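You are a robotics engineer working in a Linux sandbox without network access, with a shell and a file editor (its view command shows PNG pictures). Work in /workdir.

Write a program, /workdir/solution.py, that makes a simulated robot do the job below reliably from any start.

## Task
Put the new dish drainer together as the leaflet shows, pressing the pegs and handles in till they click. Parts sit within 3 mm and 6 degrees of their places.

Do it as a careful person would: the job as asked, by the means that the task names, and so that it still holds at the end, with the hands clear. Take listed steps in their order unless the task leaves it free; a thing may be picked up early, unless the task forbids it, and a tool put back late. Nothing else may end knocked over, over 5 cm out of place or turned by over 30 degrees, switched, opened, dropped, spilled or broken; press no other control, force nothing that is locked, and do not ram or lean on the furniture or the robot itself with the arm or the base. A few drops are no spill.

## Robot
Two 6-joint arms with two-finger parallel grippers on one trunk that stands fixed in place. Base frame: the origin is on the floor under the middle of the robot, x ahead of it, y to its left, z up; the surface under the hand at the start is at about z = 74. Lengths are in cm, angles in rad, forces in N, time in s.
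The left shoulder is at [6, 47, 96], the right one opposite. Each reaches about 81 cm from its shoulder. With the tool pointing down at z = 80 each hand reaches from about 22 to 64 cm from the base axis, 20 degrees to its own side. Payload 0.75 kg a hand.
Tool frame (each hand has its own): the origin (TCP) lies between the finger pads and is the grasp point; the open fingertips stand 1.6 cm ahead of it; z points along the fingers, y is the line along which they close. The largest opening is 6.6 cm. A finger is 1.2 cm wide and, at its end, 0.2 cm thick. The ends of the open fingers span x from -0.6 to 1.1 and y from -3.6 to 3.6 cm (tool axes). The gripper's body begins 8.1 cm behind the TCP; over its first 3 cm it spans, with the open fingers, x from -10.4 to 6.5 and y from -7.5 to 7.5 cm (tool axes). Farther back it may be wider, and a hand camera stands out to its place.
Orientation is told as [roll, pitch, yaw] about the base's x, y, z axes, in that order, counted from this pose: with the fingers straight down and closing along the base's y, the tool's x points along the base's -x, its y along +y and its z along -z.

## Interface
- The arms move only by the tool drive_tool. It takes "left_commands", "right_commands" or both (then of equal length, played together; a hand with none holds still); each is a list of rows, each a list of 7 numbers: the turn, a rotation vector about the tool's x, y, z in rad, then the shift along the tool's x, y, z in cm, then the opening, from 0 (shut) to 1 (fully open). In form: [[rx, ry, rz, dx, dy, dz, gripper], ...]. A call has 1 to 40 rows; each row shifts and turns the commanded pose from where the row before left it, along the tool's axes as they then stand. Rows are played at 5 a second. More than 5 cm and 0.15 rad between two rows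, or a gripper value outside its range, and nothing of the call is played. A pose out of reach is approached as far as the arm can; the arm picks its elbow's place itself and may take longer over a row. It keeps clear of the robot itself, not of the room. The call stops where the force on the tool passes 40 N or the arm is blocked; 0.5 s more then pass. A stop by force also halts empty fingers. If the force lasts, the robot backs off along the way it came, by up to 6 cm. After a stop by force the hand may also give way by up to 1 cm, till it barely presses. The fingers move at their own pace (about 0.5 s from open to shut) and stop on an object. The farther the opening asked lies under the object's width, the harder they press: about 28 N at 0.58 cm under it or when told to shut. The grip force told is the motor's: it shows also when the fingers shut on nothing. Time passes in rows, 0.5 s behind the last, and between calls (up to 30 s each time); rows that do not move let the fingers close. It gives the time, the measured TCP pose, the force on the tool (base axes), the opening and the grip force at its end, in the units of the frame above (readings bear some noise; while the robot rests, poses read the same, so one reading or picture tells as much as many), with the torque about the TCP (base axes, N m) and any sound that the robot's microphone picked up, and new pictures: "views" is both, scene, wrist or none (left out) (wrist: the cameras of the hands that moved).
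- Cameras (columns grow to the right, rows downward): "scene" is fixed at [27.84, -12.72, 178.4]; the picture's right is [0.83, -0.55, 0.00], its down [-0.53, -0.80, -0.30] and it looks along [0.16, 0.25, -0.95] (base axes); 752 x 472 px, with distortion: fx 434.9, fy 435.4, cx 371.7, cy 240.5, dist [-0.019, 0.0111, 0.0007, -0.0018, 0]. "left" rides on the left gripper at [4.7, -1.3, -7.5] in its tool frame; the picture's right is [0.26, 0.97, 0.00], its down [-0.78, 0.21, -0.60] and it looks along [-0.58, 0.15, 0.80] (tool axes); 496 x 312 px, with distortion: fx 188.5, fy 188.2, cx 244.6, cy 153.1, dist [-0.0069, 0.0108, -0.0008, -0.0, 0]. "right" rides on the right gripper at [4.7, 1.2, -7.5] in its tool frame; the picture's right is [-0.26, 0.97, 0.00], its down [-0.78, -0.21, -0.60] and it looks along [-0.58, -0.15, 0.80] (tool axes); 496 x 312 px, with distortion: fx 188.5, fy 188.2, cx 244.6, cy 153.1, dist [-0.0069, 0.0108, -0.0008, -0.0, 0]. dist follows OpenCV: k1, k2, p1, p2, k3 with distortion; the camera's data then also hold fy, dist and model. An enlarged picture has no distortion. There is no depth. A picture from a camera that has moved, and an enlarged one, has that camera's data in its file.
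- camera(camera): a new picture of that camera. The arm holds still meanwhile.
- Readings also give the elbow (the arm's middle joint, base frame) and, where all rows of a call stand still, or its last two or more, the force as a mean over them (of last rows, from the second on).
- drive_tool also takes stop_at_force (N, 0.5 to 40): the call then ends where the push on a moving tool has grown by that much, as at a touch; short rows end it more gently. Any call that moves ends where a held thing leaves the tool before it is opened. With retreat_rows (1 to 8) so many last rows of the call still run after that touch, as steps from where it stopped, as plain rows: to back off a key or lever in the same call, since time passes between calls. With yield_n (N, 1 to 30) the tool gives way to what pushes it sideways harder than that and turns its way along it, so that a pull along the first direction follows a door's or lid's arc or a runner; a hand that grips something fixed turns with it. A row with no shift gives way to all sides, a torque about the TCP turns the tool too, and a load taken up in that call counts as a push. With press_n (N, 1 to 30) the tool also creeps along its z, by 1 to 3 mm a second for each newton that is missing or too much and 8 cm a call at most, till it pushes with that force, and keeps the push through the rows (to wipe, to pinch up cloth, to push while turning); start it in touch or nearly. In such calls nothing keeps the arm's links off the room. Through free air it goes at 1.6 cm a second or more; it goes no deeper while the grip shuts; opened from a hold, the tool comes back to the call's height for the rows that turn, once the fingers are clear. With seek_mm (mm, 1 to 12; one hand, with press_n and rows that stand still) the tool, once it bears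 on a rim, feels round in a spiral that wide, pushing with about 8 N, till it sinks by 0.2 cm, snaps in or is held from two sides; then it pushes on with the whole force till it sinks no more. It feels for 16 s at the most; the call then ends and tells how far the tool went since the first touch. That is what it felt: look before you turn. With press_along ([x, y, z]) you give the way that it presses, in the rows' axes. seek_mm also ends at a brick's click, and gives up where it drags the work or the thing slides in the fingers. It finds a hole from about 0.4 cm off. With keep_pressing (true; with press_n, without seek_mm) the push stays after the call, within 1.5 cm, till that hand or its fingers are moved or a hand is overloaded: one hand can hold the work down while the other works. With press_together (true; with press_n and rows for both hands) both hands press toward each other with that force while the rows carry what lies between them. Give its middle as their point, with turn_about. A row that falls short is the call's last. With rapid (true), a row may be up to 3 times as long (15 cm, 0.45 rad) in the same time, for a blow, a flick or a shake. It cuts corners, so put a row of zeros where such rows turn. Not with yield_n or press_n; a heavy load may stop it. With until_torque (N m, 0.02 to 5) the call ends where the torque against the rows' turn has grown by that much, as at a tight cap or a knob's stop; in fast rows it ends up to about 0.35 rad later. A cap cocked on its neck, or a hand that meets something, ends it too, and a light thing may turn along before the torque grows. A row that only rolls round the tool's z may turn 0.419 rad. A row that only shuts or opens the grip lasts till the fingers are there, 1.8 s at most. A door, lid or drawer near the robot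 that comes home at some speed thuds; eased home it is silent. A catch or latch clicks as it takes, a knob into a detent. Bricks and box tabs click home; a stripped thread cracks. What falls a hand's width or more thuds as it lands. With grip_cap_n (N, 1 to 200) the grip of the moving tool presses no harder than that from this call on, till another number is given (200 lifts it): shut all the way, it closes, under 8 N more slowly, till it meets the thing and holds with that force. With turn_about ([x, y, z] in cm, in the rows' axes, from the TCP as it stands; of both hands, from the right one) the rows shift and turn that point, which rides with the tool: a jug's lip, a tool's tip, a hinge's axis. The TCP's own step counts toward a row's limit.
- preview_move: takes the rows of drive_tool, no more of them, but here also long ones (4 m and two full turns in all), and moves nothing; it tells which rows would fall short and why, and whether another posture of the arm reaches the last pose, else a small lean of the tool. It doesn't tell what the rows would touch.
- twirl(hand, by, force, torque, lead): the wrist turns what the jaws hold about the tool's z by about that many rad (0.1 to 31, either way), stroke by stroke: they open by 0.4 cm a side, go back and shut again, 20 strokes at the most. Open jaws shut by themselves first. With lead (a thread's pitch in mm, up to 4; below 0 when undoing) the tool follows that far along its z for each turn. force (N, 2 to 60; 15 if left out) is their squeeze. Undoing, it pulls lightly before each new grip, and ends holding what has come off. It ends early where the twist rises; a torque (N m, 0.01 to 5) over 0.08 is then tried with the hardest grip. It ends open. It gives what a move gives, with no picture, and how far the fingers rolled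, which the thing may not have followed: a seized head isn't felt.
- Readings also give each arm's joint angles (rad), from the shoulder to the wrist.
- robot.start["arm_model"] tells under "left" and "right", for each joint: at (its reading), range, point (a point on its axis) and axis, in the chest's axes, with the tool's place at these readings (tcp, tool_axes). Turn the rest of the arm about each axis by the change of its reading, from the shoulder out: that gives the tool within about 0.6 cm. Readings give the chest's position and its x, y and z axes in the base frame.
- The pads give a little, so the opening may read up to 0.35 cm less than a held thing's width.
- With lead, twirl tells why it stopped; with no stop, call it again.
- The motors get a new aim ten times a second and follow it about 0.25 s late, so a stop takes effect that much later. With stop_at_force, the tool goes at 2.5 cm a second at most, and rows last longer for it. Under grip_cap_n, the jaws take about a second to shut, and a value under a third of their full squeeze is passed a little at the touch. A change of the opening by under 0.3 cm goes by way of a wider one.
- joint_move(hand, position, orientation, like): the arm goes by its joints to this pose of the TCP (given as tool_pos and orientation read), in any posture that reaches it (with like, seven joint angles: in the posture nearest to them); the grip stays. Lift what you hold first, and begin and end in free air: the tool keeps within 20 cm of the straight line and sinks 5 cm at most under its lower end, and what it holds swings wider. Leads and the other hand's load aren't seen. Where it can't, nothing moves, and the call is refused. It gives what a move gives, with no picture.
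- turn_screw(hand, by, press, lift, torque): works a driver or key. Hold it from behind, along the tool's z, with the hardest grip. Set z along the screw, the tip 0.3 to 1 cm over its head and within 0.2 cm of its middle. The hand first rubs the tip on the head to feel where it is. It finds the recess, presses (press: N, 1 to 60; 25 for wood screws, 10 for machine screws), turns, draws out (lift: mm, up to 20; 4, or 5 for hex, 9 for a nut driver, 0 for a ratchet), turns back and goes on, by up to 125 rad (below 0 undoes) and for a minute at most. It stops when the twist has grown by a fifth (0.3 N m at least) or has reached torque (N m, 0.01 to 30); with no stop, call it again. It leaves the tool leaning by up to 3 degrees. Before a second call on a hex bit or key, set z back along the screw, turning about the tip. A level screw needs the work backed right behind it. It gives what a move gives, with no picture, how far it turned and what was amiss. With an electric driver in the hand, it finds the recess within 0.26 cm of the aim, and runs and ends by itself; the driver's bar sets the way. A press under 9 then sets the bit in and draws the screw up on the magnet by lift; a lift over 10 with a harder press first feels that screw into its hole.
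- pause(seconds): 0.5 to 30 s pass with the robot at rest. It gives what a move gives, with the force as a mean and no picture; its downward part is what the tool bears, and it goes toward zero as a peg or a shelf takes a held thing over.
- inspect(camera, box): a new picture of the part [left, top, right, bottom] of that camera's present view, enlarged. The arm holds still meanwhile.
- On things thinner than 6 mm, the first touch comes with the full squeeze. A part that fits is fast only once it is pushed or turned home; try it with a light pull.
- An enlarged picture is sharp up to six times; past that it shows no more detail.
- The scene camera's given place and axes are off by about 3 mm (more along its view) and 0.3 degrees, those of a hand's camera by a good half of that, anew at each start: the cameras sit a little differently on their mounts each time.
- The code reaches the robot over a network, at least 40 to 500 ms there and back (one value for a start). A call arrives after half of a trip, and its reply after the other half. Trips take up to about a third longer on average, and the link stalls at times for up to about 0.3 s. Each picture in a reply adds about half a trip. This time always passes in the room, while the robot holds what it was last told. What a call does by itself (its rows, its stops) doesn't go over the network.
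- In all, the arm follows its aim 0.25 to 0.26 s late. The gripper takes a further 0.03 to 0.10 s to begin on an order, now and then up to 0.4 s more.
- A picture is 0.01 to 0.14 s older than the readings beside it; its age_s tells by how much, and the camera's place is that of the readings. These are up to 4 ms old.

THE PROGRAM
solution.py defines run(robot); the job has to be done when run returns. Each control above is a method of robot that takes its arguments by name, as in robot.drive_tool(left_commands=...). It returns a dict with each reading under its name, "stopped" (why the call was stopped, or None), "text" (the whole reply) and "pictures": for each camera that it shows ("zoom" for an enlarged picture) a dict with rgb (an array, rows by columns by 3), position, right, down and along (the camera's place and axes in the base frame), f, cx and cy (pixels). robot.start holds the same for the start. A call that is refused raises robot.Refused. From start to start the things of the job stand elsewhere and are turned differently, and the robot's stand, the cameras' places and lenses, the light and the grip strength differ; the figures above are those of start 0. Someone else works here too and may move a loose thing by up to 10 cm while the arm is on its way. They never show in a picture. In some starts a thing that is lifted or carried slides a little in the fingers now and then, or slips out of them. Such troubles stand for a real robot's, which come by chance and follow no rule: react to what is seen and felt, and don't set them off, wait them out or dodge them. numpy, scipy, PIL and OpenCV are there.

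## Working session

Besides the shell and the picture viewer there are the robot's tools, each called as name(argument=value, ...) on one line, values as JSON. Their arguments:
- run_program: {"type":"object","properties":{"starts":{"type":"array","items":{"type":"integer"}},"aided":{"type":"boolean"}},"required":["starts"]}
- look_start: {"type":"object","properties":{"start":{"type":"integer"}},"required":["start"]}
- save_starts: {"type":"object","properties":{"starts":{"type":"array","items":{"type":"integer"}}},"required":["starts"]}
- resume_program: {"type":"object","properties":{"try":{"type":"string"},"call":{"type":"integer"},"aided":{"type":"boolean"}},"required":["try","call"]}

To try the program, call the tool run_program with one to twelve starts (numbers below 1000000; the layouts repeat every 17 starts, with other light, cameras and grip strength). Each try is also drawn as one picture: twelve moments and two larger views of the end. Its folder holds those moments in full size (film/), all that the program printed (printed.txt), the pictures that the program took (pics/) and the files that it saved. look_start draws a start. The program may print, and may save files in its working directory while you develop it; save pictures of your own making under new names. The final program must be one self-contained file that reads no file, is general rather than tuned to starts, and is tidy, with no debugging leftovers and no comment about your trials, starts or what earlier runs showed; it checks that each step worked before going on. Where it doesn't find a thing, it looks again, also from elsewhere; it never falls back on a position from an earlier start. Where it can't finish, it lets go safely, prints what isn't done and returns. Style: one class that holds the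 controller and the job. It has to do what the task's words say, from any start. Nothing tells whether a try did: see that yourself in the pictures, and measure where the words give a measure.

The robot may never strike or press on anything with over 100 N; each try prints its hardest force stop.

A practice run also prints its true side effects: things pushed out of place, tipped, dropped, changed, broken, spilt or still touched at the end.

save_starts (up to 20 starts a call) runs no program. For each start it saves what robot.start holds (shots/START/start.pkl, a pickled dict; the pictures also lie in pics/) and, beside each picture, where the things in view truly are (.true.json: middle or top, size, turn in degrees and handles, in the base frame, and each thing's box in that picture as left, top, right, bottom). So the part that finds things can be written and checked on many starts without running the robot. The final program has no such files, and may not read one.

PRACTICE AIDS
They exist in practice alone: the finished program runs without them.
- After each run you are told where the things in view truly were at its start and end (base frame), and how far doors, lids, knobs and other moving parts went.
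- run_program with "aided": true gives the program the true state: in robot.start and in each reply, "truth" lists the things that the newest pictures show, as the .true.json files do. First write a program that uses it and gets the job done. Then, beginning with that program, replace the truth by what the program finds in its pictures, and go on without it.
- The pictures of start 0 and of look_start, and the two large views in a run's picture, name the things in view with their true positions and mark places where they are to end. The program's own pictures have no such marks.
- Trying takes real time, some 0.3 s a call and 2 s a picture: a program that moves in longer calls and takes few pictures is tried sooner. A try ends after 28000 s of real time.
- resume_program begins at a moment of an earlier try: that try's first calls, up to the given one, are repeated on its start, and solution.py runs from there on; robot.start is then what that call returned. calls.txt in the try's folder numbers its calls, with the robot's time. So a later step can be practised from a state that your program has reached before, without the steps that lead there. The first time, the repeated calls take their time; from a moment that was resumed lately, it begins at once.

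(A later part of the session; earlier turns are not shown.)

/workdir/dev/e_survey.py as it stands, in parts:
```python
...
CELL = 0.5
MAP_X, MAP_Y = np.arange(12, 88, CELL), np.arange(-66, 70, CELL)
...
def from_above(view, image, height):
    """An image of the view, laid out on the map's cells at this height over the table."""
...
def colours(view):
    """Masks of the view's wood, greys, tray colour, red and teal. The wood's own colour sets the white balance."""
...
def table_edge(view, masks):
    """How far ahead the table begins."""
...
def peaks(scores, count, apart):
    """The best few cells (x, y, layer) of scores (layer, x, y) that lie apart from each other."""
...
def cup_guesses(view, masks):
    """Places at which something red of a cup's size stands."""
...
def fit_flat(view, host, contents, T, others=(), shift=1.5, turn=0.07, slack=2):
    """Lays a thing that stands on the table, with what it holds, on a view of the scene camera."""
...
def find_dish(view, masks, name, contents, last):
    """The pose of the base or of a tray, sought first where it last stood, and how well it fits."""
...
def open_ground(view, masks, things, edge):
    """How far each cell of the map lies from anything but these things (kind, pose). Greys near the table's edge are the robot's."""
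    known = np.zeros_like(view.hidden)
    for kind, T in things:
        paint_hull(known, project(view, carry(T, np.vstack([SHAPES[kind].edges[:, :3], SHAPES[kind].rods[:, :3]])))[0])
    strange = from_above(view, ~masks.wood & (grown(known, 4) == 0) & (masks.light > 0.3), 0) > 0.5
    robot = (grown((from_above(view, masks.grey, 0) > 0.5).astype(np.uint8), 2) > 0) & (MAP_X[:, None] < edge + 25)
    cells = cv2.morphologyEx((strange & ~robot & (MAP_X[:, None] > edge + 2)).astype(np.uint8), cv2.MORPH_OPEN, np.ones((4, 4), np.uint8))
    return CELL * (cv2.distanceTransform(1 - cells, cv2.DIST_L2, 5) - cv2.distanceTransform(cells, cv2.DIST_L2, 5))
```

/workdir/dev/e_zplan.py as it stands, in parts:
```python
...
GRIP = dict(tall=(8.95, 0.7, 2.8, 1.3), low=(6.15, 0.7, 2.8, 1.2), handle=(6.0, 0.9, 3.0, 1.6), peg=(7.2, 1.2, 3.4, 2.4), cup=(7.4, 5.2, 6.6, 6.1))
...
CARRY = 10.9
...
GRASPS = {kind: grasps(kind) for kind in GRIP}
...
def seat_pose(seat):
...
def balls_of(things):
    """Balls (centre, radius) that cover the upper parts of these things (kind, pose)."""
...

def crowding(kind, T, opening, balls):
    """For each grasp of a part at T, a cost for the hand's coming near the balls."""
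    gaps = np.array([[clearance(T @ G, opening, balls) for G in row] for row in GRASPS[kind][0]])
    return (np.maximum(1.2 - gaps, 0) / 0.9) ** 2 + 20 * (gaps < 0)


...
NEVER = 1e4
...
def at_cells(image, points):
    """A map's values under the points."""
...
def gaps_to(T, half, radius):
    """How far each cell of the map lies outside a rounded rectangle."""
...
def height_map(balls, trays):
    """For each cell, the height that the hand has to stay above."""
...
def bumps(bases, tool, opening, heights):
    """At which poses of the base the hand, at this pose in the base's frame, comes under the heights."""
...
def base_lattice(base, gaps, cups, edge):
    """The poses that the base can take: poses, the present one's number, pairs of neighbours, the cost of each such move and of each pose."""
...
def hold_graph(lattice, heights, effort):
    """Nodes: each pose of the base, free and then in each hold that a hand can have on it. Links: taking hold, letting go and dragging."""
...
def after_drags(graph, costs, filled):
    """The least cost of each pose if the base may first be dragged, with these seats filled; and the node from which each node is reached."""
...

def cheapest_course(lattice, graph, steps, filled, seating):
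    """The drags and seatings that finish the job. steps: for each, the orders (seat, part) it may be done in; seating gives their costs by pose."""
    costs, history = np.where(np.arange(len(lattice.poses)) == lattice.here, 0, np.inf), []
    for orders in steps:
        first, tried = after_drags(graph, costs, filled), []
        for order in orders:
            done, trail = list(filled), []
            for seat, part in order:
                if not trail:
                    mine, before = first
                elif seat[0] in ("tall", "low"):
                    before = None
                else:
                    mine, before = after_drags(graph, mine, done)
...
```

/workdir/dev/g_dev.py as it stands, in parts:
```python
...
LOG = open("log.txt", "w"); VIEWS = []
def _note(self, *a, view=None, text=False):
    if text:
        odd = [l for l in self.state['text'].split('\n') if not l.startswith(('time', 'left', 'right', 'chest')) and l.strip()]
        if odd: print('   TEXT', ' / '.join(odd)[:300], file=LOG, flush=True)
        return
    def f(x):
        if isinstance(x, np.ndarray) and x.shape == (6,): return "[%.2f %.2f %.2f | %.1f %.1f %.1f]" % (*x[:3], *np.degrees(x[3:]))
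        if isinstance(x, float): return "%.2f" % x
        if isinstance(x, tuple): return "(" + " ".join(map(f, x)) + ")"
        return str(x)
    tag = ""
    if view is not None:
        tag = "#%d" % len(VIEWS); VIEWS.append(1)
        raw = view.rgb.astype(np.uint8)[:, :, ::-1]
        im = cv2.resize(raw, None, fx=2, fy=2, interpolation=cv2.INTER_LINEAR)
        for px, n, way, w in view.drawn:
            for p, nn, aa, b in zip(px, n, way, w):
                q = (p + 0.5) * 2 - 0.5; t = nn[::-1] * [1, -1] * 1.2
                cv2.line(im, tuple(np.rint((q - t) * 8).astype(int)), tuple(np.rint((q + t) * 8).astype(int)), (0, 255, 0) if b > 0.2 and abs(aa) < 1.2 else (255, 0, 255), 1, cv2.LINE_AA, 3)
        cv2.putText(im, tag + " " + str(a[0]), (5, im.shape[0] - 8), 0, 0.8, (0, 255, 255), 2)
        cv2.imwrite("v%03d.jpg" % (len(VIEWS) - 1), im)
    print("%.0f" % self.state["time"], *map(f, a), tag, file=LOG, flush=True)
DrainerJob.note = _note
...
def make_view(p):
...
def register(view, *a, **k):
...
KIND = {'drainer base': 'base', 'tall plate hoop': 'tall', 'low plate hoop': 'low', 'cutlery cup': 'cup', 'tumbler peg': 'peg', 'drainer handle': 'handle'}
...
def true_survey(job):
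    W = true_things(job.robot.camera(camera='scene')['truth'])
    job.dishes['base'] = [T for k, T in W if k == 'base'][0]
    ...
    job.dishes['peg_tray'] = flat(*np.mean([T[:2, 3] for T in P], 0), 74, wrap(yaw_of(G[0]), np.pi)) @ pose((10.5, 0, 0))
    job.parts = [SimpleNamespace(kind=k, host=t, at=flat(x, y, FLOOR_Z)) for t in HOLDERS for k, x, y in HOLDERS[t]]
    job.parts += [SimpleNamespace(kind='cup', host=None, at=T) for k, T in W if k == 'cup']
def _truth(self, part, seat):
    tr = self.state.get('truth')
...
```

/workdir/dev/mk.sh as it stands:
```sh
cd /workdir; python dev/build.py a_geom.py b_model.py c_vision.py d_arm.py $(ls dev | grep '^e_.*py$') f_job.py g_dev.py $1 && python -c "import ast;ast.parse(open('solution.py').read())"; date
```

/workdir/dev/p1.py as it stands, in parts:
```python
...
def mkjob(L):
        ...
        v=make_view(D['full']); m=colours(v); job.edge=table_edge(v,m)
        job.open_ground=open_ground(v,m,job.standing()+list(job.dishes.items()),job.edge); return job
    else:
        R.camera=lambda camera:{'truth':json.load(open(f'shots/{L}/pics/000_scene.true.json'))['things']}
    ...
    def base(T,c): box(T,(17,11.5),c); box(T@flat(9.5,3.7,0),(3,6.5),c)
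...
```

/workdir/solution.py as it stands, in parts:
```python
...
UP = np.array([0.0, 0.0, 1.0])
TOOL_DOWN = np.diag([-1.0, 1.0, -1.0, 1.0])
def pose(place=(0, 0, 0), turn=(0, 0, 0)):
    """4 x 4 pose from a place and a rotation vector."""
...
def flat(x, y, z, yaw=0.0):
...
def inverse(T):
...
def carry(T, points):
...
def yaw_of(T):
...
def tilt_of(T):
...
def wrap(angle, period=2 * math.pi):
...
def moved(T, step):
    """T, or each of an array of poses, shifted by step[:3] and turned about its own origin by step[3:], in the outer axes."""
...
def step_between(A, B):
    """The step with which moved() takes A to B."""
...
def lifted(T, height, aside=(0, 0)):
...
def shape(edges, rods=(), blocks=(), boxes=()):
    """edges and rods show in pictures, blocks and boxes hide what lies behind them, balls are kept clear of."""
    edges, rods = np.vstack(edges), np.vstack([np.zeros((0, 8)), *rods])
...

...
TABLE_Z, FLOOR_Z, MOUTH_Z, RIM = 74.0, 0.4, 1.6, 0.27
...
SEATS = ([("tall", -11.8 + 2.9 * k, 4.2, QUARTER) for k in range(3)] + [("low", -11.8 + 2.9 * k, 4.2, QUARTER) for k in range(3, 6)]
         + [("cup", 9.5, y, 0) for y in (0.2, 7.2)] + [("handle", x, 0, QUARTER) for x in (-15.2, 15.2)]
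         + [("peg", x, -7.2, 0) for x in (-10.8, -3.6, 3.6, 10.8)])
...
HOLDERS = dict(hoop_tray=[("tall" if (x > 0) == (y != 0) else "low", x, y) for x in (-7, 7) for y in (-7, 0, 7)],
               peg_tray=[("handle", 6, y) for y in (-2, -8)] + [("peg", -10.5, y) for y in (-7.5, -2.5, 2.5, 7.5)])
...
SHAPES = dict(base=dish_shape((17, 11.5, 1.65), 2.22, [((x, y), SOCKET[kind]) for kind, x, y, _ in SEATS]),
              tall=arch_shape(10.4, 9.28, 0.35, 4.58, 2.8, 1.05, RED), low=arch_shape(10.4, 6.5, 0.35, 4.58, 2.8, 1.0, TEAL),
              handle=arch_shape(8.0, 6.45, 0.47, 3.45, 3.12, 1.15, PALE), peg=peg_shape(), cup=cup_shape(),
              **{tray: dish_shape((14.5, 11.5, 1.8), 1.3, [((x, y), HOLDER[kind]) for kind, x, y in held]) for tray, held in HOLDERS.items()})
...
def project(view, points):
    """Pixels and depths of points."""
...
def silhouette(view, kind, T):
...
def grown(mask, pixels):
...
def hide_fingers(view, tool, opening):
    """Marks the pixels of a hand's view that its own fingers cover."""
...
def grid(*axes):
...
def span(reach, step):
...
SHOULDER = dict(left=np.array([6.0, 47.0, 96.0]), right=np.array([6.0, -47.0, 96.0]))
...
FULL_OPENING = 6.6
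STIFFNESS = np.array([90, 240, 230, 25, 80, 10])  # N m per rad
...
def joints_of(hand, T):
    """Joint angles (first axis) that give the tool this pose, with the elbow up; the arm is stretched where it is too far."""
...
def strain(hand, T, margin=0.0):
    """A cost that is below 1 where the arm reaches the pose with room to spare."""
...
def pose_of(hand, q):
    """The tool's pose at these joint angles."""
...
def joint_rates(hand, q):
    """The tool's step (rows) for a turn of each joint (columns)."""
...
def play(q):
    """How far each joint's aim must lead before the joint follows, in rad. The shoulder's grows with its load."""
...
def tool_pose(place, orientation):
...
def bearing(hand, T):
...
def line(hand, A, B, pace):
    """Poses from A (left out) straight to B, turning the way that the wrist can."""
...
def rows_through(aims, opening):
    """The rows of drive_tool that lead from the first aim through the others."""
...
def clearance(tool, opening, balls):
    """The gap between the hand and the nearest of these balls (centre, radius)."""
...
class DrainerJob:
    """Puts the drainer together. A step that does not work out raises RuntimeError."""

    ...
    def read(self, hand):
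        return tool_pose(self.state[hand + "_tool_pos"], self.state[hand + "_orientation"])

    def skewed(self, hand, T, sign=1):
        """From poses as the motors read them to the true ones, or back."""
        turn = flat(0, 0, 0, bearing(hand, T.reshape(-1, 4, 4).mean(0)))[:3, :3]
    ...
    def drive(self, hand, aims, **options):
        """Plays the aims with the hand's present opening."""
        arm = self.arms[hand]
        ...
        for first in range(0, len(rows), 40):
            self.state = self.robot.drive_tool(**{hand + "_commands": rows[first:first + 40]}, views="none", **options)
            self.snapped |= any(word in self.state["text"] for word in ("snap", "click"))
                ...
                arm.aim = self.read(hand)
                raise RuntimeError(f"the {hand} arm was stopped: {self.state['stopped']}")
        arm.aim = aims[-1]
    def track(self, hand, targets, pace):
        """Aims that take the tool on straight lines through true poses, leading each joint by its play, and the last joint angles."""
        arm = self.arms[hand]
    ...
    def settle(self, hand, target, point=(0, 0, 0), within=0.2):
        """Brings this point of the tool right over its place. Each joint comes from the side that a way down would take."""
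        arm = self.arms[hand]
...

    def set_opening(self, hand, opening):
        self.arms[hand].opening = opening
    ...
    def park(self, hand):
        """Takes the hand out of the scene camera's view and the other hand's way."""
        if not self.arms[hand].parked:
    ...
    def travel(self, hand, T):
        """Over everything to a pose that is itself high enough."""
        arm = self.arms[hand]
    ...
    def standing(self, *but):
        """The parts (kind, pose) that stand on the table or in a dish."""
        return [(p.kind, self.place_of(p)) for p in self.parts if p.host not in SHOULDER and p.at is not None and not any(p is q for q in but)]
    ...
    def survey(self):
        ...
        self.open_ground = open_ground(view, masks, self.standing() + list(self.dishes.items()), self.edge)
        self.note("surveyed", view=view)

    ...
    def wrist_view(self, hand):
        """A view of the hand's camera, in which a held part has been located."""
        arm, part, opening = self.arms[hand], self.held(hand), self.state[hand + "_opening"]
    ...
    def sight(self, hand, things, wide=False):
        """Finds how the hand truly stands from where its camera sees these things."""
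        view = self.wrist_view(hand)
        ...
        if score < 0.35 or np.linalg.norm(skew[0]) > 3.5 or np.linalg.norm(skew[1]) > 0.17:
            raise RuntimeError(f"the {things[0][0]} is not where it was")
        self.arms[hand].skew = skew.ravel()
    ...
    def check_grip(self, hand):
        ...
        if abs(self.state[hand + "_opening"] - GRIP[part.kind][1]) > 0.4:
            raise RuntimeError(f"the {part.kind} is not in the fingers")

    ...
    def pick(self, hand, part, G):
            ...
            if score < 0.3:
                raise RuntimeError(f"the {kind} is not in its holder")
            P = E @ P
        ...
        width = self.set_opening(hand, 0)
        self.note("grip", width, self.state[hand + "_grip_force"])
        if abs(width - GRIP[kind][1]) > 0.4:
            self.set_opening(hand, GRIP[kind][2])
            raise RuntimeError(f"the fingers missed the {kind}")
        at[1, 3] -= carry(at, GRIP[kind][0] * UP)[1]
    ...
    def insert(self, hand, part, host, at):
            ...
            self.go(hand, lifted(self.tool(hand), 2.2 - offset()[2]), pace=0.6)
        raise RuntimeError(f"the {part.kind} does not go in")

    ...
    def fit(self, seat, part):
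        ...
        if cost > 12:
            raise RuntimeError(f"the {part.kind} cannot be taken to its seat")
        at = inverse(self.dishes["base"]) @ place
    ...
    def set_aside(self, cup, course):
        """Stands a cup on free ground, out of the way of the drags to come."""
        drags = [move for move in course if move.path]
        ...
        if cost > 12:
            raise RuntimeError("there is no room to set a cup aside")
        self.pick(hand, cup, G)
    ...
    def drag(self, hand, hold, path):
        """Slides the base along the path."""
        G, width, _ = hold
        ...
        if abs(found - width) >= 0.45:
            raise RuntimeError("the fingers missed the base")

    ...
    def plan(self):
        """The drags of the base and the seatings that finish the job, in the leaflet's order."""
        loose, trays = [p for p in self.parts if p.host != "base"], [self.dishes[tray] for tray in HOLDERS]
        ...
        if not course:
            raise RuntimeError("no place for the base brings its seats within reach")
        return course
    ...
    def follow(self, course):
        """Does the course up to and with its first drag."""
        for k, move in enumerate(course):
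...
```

```bash
cd /workdir; for s in 0 2 4 5; do echo == $s; grep -v -e '^   TEXT' runs/016_start$s/log.txt | cut -c1-150 | tail -14| sed 's/ base \[.*//'; done
```

```text
== 0
747 over 10 [-0.10 0.25 1.69 | 0.1 -0.2 -0.1] TRUE d [0.16 0.2 ] z 1.9 yaw -1 tilt 1
749 down [-0.01 0.36 1.27 | -0.3 -0.2 0.2] TRUE d [0.26 0.3 ] z 1.4 yaw 0 tilt 1
751 touch [-0.10 0.43 1.11 | -0.4 -0.1 0.2] TRUE d [0.16 0.4 ] z 1.3 yaw 0 tilt 0
753 touch [-0.12 0.42 1.09 | -0.4 -0.1 0.2] TRUE d [0.16 0.4 ] z 1.2 yaw 0 tilt 0
757 held 0.69 0.68 [-0.10 -0.01 -0.02 | 0.1 -0.9 -0.2] 
757 hand base 0.59 [0.07 -0.32 0.19 | -1.2 -0.9 2.3] #77
760 settle [ 0.11 -0.18  0.27] 
763 settle [ 0.12  0.28 -0.  ] 
765 settle [-0.07  0.13 -0.12] 
767 settle [-0.12 -0.05  0.04] 
767 over 11 [-0.22 -0.33 1.74 | -0.1 0.2 -0.2] TRUE d [-0.04 -0.5 ] z 1.9 yaw -1 tilt 1
770 down [-0.02 -0.42 1.15 | -0.3 -0.2 0.2] TRUE d [ 0.06 -0.6 ] z 1.3 yaw 0 tilt 1
772 touch [-0.02 -0.41 1.13 | -0.3 -0.2 0.4] TRUE d [ 0.06 -0.6 ] z 1.3 yaw 0 tilt 1
775 TROUBLE the cup does not go in 
== 2
658 down [0.08 -0.16 1.32 | -0.4 -0.3 0.0] TRUE d [-0.04 -0.31] z 1.4 yaw 1 tilt 1
660 touch [-0.04 -0.09 1.17 | -0.3 -0.1 0.2] TRUE d [-0.14 -0.21] z 1.3 yaw 1 tilt 1
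662 touch [-0.03 -0.07 1.13 | -0.5 0.0 0.6] TRUE d [-0.14 -0.21] z 1.3 yaw 2 tilt 0
665 held 0.65 0.65 [0.08 -0.02 -0.01 | 0.2 0.7 0.1] 
665 hand base 0.66 [1.24 1.25 0.02 | 0.3 1.9 0.1] #79
668 settle [ 0.04 -0.08  0.02] 
668 over 2 [0.21 -0.08 1.72 | 0.1 -0.0 -0.1] TRUE d [ 0.06 -0.11] z 1.8 yaw 0 tilt 1
671 down [0.17 -0.10 1.14 | -0.2 -0.1 -0.3] TRUE d [-0.04 -0.11] z 1.2 yaw 0 tilt 1
673 touch [-0.09 0.18 0.58 | -0.0 0.3 -0.1] TRUE d [-0.04  0.09] z 0.8 yaw 0 tilt 1
675 touch [-0.36 0.41 0.04 | 0.2 0.7 -0.3] TRUE d [-0.14 -0.01] z 0.1 yaw 0 tilt 1
677 touch [-0.44 0.46 -0.03 | 0.0 0.7 -0.3] TRUE d [-0.04  0.09] z 0.1 yaw 0 tilt 0
678 held 0.52 0.52 [0.02 0.06 -0.01 | -0.4 0.1 0.0] 
678 hand base 0.34 [1.39 0.86 0.05 | -0.4 3.1 -0.9] #80
678 TROUBLE the base is not where it was 
== 4
120 settle [ 0.07 -0.06  0.32] 
123 settle [ 0.04 -0.14  0.02] 
124 hold 5.22 5.25 33.30 
130 dragged [-0.12 -0.22 0.00 | -0.0 0.0 -0.3] 5.22 
142 survey base 0.65 [43.11 14.79] -99.99 
142 survey hoop_tray 0.75 [54.92 45.1 ] -0.19 
142 survey peg_tray 0.67 [ 55.63 -16.73] -0.12 
142 survey cup 0.68 0.90 [ 54.97 -34.39  74.  ] 33.15 
142 TROUBLE a cup is not in sight 
142 survey base 0.65 [43.11 14.79] -99.98 
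142 survey hoop_tray 0.75 [54.92 45.1 ] -0.20 
142 survey peg_tray 0.67 [ 55.63 -16.73] -0.13 
142 survey cup 0.68 0.90 [ 54.97 -34.39  74.  ] 33.16 
142 TROUBLE a cup is not in sight 
== 5
347 held 0.81 0.84 [0.03 0.00 0.02 | 0.1 0.2 0.1] 
347 hand base 0.55 [0.23 1.13 0.55 | -2.9 1.9 6.0] #43
351 held 0.86 0.85 [0.01 -0.00 -0.01 | 0.1 0.1 0.0] 
351 hand base 0.51 [0.10 1.24 0.44 | -3.2 1.4 6.6] #44
353 settle [ 0.35  0.44 -0.25] 
355 settle [-0.02 -0.1  -0.12] 
355 over 0 [-0.02 -0.10 1.58 | 0.1 0.1 -0.1] TRUE d [ 0.03 -0.  ] z 1.8 yaw 0 tilt 0
357 down [-0.01 -0.02 0.80 | 0.2 0.0 0.0] TRUE d [0.03 0.1 ] z 1.0 yaw 0 tilt 0
359 touch [-0.38 0.31 0.07 | 1.0 0.9 -0.4] TRUE d [ 0.03 -0.2 ] z 0.3 yaw 0 tilt 3
361 touch [-0.43 0.62 -0.17 | 1.6 1.0 -0.4] TRUE d [ 0.03 -0.1 ] z 0.1 yaw 0 tilt 0
363 touch [-0.49 0.67 -0.17 | 1.8 1.1 -0.5] TRUE d [-0.07 -0.  ] z 0.1 yaw 0 tilt 0
364 held 0.88 0.90 [-0.06 0.02 -0.08 | -0.4 -0.2 -0.2] 
364 hand base 0.26 [-0.21 1.02 0.53 | 0.3 2.9 6.7] #45
364 TROUBLE the base is not where it was 
```

```bash
cd /workdir; grep -n -e seek_mm -e press_n runs/013_start9/solution.py; head -c 5000 runs/013_start9/log.txt; ls dev/x*.py; cat runs/013_start9/printed.txt | head -40 | cut -c1-250
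```

```text
846:        for kw in (dict(press_n=15),dict(press_n=15,yield_n=1)):
10 settle [-0.1   0.1  -0.08] [ 0.    0.01 -0.  ] 
12 settle [ 0.12 -0.09 -0.09] [-0. -0.  0.] 
14 settle [-0.02  0.15 -0.06] [ 0. -0. -0.] 
16 settle [-0.01  0.07  0.04] [0. 0. 0.] 
19 later [-0.02  0.05  0.07] 
21   down [ 0.1  -0.15  0.17] 
23   down [ 0.04 -0.12  0.09] 
25   up [-0.03  0.03 -0.12] 
27 settle [-0.08 -0.09 -0.21] [-0. -0. -0.] 
29 settle [0.14 0.04 0.28] [-0. -0.  0.] 
31 settle [-0.01 -0.03  0.09] [ 0.  0. -0.] 
34 later [ 0.02 -0.07  0.1 ] 
35   down [-0.11  0.06 -0.11] 
37   down [ 0.04 -0.13 -0.01] 
39   up [-0.01  0.07 -0.17] 
41 settle [-0.09  0.06 -0.22] [ 0.  0. -0.] 
43 settle [0.   0.01 0.01] [ 0. -0.  0.] 
46 later [ 0.03 -0.02  0.04] 
48   down [-0.06  0.02 -0.03] 
50   down [-0.   -0.13  0.22] 
52   up [ 0.   -0.04 -0.01] 
54 settle [ 0.11 -0.16  0.25] [-0. -0. -0.] 
56 settle [-0.12  0.24 -0.11] [ 0.  0. -0.] 
58 settle [ 0.12 -0.15 -0.01] [-0. -0.  0.] 
60 settle [ 0.13  0.03 -0.03] [ 0.  0. -0.] 
63 later [ 0.12  0.03 -0.02] 
64   down [ 0.07 -0.11 -0.02] 
66   down [-0.25 -0.04  0.13] 
68   up [-0.13  0.05 -0.09] 
115 settle [-0.79  0.4  -1.87] [0.01 0.03 0.  ] 
117 settle [-0.09  0.11 -0.36] [0.   0.01 0.  ] 
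119 settle [-0.03 -0.04 -0.  ] [ 0. -0. -0.] 
122 later [-0.01 -0.06  0.07] 
124   down [ 0.15 -0.11  0.2 ] 
126   down [ 0.22 -0.05  0.18] 
128   up [ 0.2  -0.03 -0.09] 
130 settle [ 0.11  0.05 -0.04] [-0.   -0.    0.01] 
132 settle [-0.23  0.05 -0.22] [ 0.    0.01 -0.  ] 
134 settle [ 0.18 -0.07  0.45] [ 0.   -0.01  0.  ] 
136 settle [ 0.16 -0.05  0.12] [-0. -0. -0.] 
138 later [ 0.19 -0.07  0.15] 
140   down [-0.14 -0.1  -0.08] 
142   down [-0.07 -0.07 -0.03] 
144   up [-0.19 -0.   -0.36] 
146 settle [-0.13 -0.02 -0.15] [-0.  0. -0.] 
148 settle [ 0.05 -0.05  0.11] [-0. -0.  0.] 
150 settle [ 0.03  0.02 -0.09] [-0. -0. -0.] 
153 later [ 0.03  0.02 -0.07] 
155   down [-0.05  0.    0.18] 
156   down [-0.09 -0.05 -0.14] 
159   up [ 0.01 -0.1  -0.1 ] 
161 settle [-0.03  0.04  0.07] [-0.  0. -0.] 
163 later [-0.04  0.03  0.09] 
165   down [-0.08 -0.11 -0.05] 
167   down [-0.1  -0.14 -0.01] 
169   up [-0.17  0.06 -0.31] 
dev/x1.py
dev/x2.py
dev/x3.py
dev/x4.py
```

View /workdir/runs/016_start13/film.png

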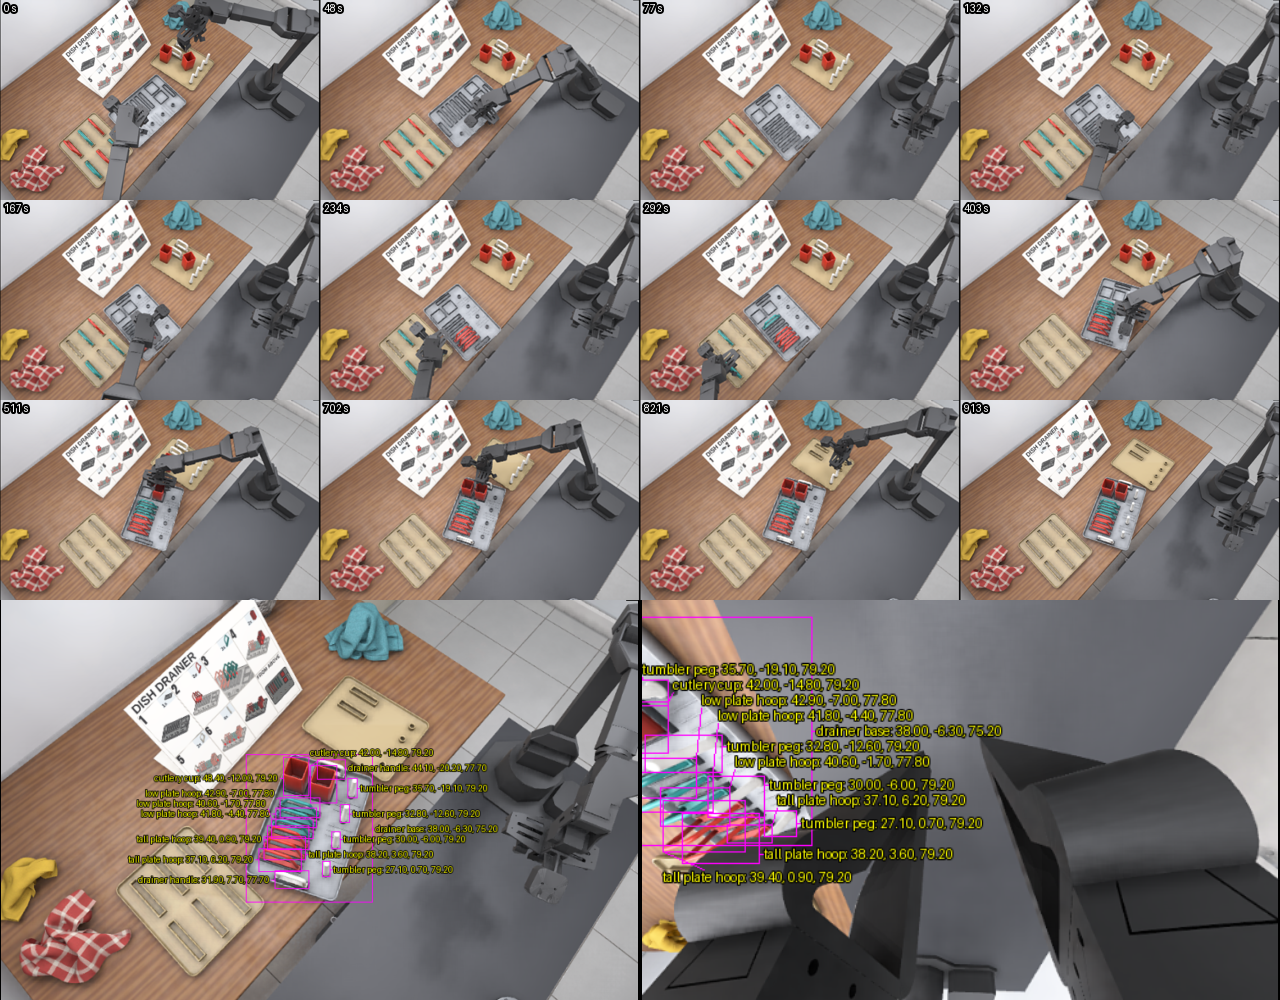

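```bash
cd /workdir; grep -h ' hand ' runs/016*/log.txt | awk '{k=$3; s=int($4*20)/20; c[k" "s]++} END{for(i in c) print i, c[i]}' | sort | awk '{printf "%s:%s:%s  ", $1,$2,$3} END{print ""}'; grep -h ' held ' runs/016*/log.txt | awk '$4>$3+0.04{print}' | cut -c1-90; head -c 600 runs/016_start13/calls.txt; ls runs/016_start13/pics | head -8
```

```text
base:0.25:1  base:0.3:1  base:0.35:1  base:0.4:1  base:0.45:2  base:0.5:23  base:0.55:39  base:0.6:35  base:0.65:60  base:0.7:45  base:0.75:28  base:0.8:9  base:0.85:3  cup:0:3  cup:0.45:1  cup:0.5:1  cup:0.65:2  cup:0.7:1  cup:0.75:5  cup:0.8:8  cup:0.85:5  cup:0.9:2  hoop_tray:0.5:2  hoop_tray:0.55:10  hoop_tray:0.6:11  hoop_tray:0.65:8  hoop_tray:0.7:14  hoop_tray:0.75:11  hoop_tray:0.8:2  peg_tray:0.55:1  peg_tray:0.6:6  peg_tray:0.65:7  peg_tray:0.7:6  peg_tray:0.75:4  
228 held 0.89 0.94 [-0.08 0.16 -0.00 | -1.5 -0.3 0.3] 
176 held 0.68 0.73 [-0.02 0.37 -0.05 | -2.4 -0.0 -0.0] 
244 held 0.54 0.77 [0.02 0.10 0.55 | -0.4 0.8 0.7] 
261 held 0.38 0.72 [0.57 0.45 -0.17 | -4.2 4.3 1.1] 
275 held 0.30 0.60 [-0.09 0.58 -0.27 | -5.7 1.0 0.5] 
318 held 0.41 0.71 [0.03 -0.41 0.05 | 4.0 1.1 -0.3] 
725 held 0.74 0.80 [-0.06 0.05 -0.05 | -0.5 -0.1 -0.0] 
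734 held 0.70 0.76 [0.02 0.02 -0.01 | -0.6 -0.1 0.0] 
788 held 0.57 0.62 [0.00 0.01 -0.00 | -0.1 0.1 -0.0] 
792 held 0.68 0.73 [0.01 -0.00 0.00 | 0.0 0.1 0.0] 
830 held 0.78 0.83 [-0.06 -0.03 -0.04 | -0.3 -0.2 -0.0] 
834 held 0.60 0.67 [0.07 -0.00 -0.29 | 0.6 -0.9 0.0] 
880 held 0.77 0.86 [0.01 -0.03 -0.29 | 0.4 -1.4 0.0] 
247 held 0.61 0.86 [-0.78 -0.11 -0.00 | 0.6 -5.0 -0.2] 
273 held 0.82 0.92 [-0.84 0.04 0.19 | -0.1 -6.6 0.8] 
371 held 0.81 0.86 [-0.01 0.00 0.01 | -0.1 -0.3 -0.1] 
123 held 0.82 0.89 [0.46 0.01 -0.19 | -0.4 2.7 -0.3] 
173 held 0.81 0.87 [0.26 0.02 -0.21 | -0.4 2.4 0.0] 
215 held 0.83 0.92 [0.29 -0.17 -0.30 | 0.7 1.2 -0.2] 
296 held 0.78 0.87 [-0.46 0.08 0.29 | -1.9 -3.2 0.9] 
321 held 0.70 0.83 [0.42 0.33 -0.16 | -2.7 3.9 0.6] 
439 held 0.41 0.62 [0.18 -0.20 0.18 | 0.5 3.1 1.8] 
610 held 0.53 0.66 [0.37 0.28 -0.47 | -1.2 -1.9 -0.5] 
659 held 0.46 0.54 [-0.13 -0.18 -0.27 | 2.2 -0.4 0.1] 
668 held 0.41 0.46 [-0.09 -0.08 -0.02 | 0.8 -0.4 0.1] 
697 held 0.36 0.45 [-0.30 -0.03 0.16 | -0.0 -1.1 -0.1] 
711 held 0.56 0.62 [-0.03 -0.03 0.02 | 0.2 -0.1 -0.1] 
722 held 0.44 0.49 [-0.03 0.05 -0.02 | -0.5 -0.2 0.4] 
753 held 0.56 0.66 [-0.38 0.02 -0.03 | -0.1 -1.3 -0.1] 
857 held 0.73 0.78 [0.01 -0.17 0.05 | 1.5 -0.1 -0.1] 
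898 held 0.57 0.69 [-0.15 -0.03 -0.31 | 0.9 -2.0 -0.0] 
1001 held 0.65 0.74 [-0.05 -0.00 -0.26 | 0.6 -1.5 0.0] 
1087 held 0.61 0.67 [-0.05 -0.02 -0.14 | 0.8 -1.6 -0.0] 
1 5.2 s drive_tool
2 10.2 s drive_tool
3 10.2 s inspect
4 21.8 s inspect
5 22.3 s inspect
6 35.3 s drive_tool
7 35.4 s inspect
8 37.8 s drive_tool
9 37.8 s inspect
10 39.9 s drive_tool
11 41.9 s drive_tool
12 44.0 s drive_tool
13 46.1 s drive_tool
14 48.1 s drive_tool
15 49.4 s drive_tool
16 58.1 s drive_tool
17 63.6 s drive_tool
18 64.8 s drive_tool
19 66.1 s drive_tool
20 68.7 s drive_tool
21 76.5 s drive_tool
22 76.5 s inspect
23 85.3 s inspect
24 87.2 s inspect
25 101.4 s drive_tool
26 101.4 s inspect
27 103.3 s drive_tool
28 103.3 s inspect
29 105.5 s drive_tool
30 107.7 s drive_tool
31 1000_left.json
000_left.png
000_right.json
000_right.png
000_scene.json
000_scene.png
004_zoom.json
004_zoom.png
```

```bash
cd /workdir; cp -r dev dev_bak2; cat > dev/f_job.py <<'EOF'


# ---------------------------------------------------------------- the job

WRIST_BOX = [90, 0, 406, 199]
# The empty hand comes over a thing with its TCP at this height.
HOVER_Z = TABLE_Z + 14.2
# Where a part's foot is slid over the rim of its socket: first across the part, then round a spiral.
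SEARCH = [(0, 0), (0, 0.22), (0, -0.22)] + [((0.22 + 0.018 * k) * math.sin(k), -(0.22 + 0.018 * k) * math.cos(k)) for k in range(1, 16)]
CLICKING, ARCHES = ("handle", "peg"), ("tall", "low", "handle")


class DrainerJob:
    """Puts the drainer together. A step that does not work out raises RuntimeError."""

    def __init__(self, robot):
        self.robot, self.state, self.snapped = robot, robot.start, False
        self.arms = {}
        for hand in SHOULDER:
            read = self.read(hand)
            self.arms[hand] = SimpleNamespace(aim=read, opening=FULL_OPENING, sag=np.zeros(6), skew=np.zeros(6), parked=False,
                                              mount=inverse(read) @ make_view(robot.start["pictures"][hand]).T)
        self.dishes, self.edge, self.open_ground, self.in_sight = {}, None, None, None
        # A part's host is a dish, a hand or None for the table; "at" is its pose there.
        starts = [(kind, tray, flat(x, y, FLOOR_Z)) for tray in HOLDERS for kind, x, y in HOLDERS[tray]] + [("cup", None, None)] * 2
        self.parts = [SimpleNamespace(kind=kind, host=host, at=at, seat=None, tried={hand: np.zeros(len(GRASPS[kind][1])) for hand in SHOULDER})
                      for kind, host, at in starts]
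        self.filled, self.troubles, self.drags = [], 0, 0

    # ------------------------------------------------------------ moving

    def read(self, hand):
        return tool_pose(self.state[hand + "_tool_pos"], self.state[hand + "_orientation"])

    def skewed(self, hand, T, sign=1):
        """From poses as the motors read them to the true ones, or back."""
        turn = flat(0, 0, 0, bearing(hand, T.reshape(-1, 4, 4).mean(0)))[:3, :3]
        return moved(T, sign * (self.arms[hand].skew.reshape(2, 3) @ turn.T).ravel())

    def tool(self, hand):
        return self.skewed(hand, self.read(hand))

    def effort(self, hand, tools, margin=0.0):
        return strain(hand, self.skewed(hand, tools, -1), margin)

    def listen(self, reply):
        self.snapped |= any(word in reply["text"] for word in ("snap", "click"))
        self.note("", reply=reply)
        return reply

    def drive(self, hand, aims):
        """Plays the aims with the hand's present opening."""
        arm = self.arms[hand]
        aims = [pose_of(hand, joints_of(hand, T)) for T in aims]
        rows = rows_through([arm.aim, *aims], arm.opening)
        for first in range(0, len(rows), 40):
            self.state = self.listen(self.robot.drive_tool(**{hand + "_commands": rows[first:first + 40]}, views="none"))
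            if self.state["stopped"]:
                arm.aim = self.read(hand)
                raise RuntimeError(f"the {hand} arm was stopped: {self.state['stopped']}")
        arm.aim = aims[-1]

    def track(self, hand, targets, pace, load=0.0):
        """Aims that take the tool on straight lines through true poses, leading each joint by its play, and the last joint angles."""
        arm = self.arms[hand]
        corners = [self.read(hand)] + [self.skewed(hand, T, -1) for T in targets]
        q, side, aims = joints_of(hand, corners[0]), np.zeros(6), []
        for A, B in zip(corners, corners[1:]):
            for T in line(hand, A, B, pace):
                goal = joints_of(hand, T)
                turning = np.abs(goal - q) > 0.0008
                side, q = np.where(turning, np.sign(goal - q), side), np.where(turning, goal, q)
                aims.append(pose_of(hand, goal - arm.sag + load + play(goal) * side))
        return aims, goal

    def go(self, hand, *targets, pace=3.5, learn=0.0):
        """Through the poses. After a way through free air, this share of what is missing is put down to the joints' sag."""
        arm = self.arms[hand]
        aims, goal = self.track(hand, targets, pace)
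        self.drive(hand, aims + aims[-1:] * 2 + [pose_of(hand, goal - arm.sag)])
        arm.sag += learn * np.clip(joints_of(hand, self.read(hand)) - goal, -0.02, 0.02)

    def settle(self, hand, target, point=(0, 0, 0), within=0.2):
        """Brings this point of the tool right over its place. Each joint comes from the side that a way down would take."""
        arm = self.arms[hand]
        for gain in (0.8, 0.5, 0.4, 0.3):
            aims, goal = self.track(hand, [target], 1.2)
            lead = play(goal) * np.where(joints_of(hand, lifted(pose_of(hand, goal), -1)) - goal > -0.0008, 1, -1)
            back, forth, middle = (pose_of(hand, goal - arm.sag + share * lead) for share in (-1.1, 1, 0))
            self.drive(hand, aims[:-1] + [back] * 3 + [forth] * 3 + [middle])
            arm.sag += gain * np.clip(joints_of(hand, self.read(hand)) - goal, -0.02, 0.02)
            miss = carry(self.tool(hand), point) - carry(target, point)
            self.note("settle", miss)
            if math.hypot(*miss[:2]) < within and abs(miss[2]) < 0.3:
                break

    def bear(self, hand, force, over):
        """Slides the tool, level, to over that pose while it bears down with this force; tells how far it sank."""
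        height = self.tool(hand)[2, 3]
        target = lifted(over, height - over[2, 3])
        q = joints_of(hand, self.skewed(hand, target, -1))
        torque = joint_rates(hand, q)[2] * -force / 100
        slide, _ = self.track(hand, [target], 0.15, torque / STIFFNESS)
        down = pose_of(hand, q - self.arms[hand].sag + play(q) * np.clip(torque / 0.2, -1, 1) + torque / STIFFNESS)
        self.drive(hand, slide + slide[-1:] + [down] * 3)
        return height - self.tool(hand)[2, 3]

    def relax(self, hand):
        self.drive(hand, [pose_of(hand, joints_of(hand, self.read(hand)) - self.arms[hand].sag)] * 3)

    def set_opening(self, hand, opening):
        self.arms[hand].opening = opening
        self.drive(hand, [self.arms[hand].aim] * 3)
        return self.state[hand + "_opening"]

    def rise(self, hand):
        """Straight up till the hand and what it holds are over everything, gently at first."""
        T, part = self.tool(hand), self.held(hand)
        way = TABLE_Z + FLOOR_Z + CARRY - self.place_of(part)[2, 3] if part else HOVER_Z - T[2, 3]
        if way > 0.5:
            first, _ = self.track(hand, [lifted(T, min(way, 2.4))], 0.6)
            rest, goal = self.track(hand, [lifted(T, way)], 1.6)
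            self.drive(hand, first + rest[1:] + rest[-1:] + [pose_of(hand, goal - self.arms[hand].sag)])

    def gate(self, hand, x, y, z):
        """A pose on the hand's own side, with the wrist unturned."""
        place = x, math.copysign(y, SHOULDER[hand][1]), z
        return tool_pose(place, (0, 0, bearing(hand, pose(place))))

    def park(self, hand):
        """Takes the hand out of the scene camera's view and the other hand's way."""
        if not self.arms[hand].parked:
            self.rise(hand)
            self.go(hand, lifted(self.tool(hand), 1.5), self.gate(hand, 27, 26, 103), self.gate(hand, 12, 19, 102), self.gate(hand, -2, 21, 100))
            self.arms[hand].parked = True

    def travel(self, hand, T):
        """Over everything to a pose that is itself high enough."""
        arm = self.arms[hand]
        for other in SHOULDER.keys() - {hand}:
            self.park(other)
        self.rise(hand)
        gates = [self.gate(hand, 12, 19, 102), self.gate(hand, 27, 26, 103)] if arm.parked else [lifted(self.tool(hand), 1.5)]
        arm.parked = False
        self.go(hand, *gates, lifted(T, 2.0), T, learn=0.7)

    # ------------------------------------------------------------ seeing

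    def held(self, hand):
        return next((part for part in self.parts if part.host == hand), None)

    def place_of(self, part):
        if part.host in SHOULDER:
            return self.tool(part.host) @ part.at
        return self.dishes[part.host] @ part.at if part.host else part.at

    def standing(self, *but):
        """The parts (kind, pose) that stand on the table or in a dish."""
        return [(p.kind, self.place_of(p)) for p in self.parts if p.host not in SHOULDER and p.at is not None and not any(p is q for q in but)]

    def group(self, host):
        return [(host, self.dishes[host], -1)] + [(p.kind, self.place_of(p), 1.15) for p in self.parts if p.host == host]

    def look(self, camera, box=None):
        rows, columns, _ = self.robot.start["pictures"][camera]["rgb"].shape
        box = np.clip(box or [0, 0, columns, rows], 0, [columns, rows] * 2).astype(int).tolist()
        return make_view(self.listen(self.robot.inspect(camera=camera, box=box))["pictures"]["zoom"])

    def scene_zoom(self, point, half):
        whole = make_view(self.robot.start["pictures"]["scene"])
        middle, depth = project(whole, point)
        return self.look("scene", [*(middle - half * whole.f / depth), *(middle + half * whole.f / depth)])

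    def wrist_view(self, hand, box=WRIST_BOX):
        """A view of the hand's camera, in which a held part has been located."""
        arm, part, opening = self.arms[hand], self.held(hand), self.state[hand + "_opening"]
        view = self.look(hand, box)
        view.read = view.T @ inverse(arm.mount)
        view.tool = self.skewed(hand, view.read)
        view.T = view.tool @ arm.mount
        if part:
            self.check_grip(hand)
            view.fingers = arm.mount, opening
            self.locate_held(view, part)
            view.fingers = None
            view.hidden |= grown(silhouette(view, part.kind, view.tool @ part.at), 2)
        hide_fingers(view, view.tool, opening)
        return view

    def table_views(self):
        """Views of the table: from the scene camera, then from each free hand held high."""
        for hand in SHOULDER:
            self.park(hand)
        yield self.look("scene")
        for hand, y in [(hand, y) for hand in SHOULDER if not self.held(hand) for y in (52, 18)]:
            self.travel(hand, self.gate(hand, 32, y, 104))
            yield self.wrist_view(hand, None)

    def survey(self):
        """Finds the base, the trays, the loose cups and the free ground."""
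        dishes, cups, scene = ["base", *HOLDERS], [part for part in self.parts if not part.host], None
        for view in self.table_views():
            masks = colours(view)
            scene = scene or (view, masks)
            self.edge = self.edge or table_edge(view, masks)
            for name in list(dishes):
                contents = [(p.kind, p.at) for p in self.parts if p.host == name]
                T, score = find_dish(view, masks, name, contents, [self.dishes[name]] if name in self.dishes else [])
                self.note("survey", name, score, T[:2, 3], math.degrees(yaw_of(T)))
                if score > 0.3:
                    self.dishes[name] = T
                if score > 0.3 or not (contents or name == "base"):
                    dishes.remove(name)
            if cups and not dishes:
                cups = self.find_cups(view, masks, cups, view is scene[0])
            if not cups and not dishes:
                break
        else:
            raise RuntimeError(f"not in sight: {', '.join(dishes + [cup.kind for cup in cups])}")
        self.open_ground, self.in_sight = open_ground(*scene, self.standing() + list(self.dishes.items()), self.edge)
        self.note("surveyed", view=scene[0])

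    def find_cups(self, view, masks, cups, zoom):
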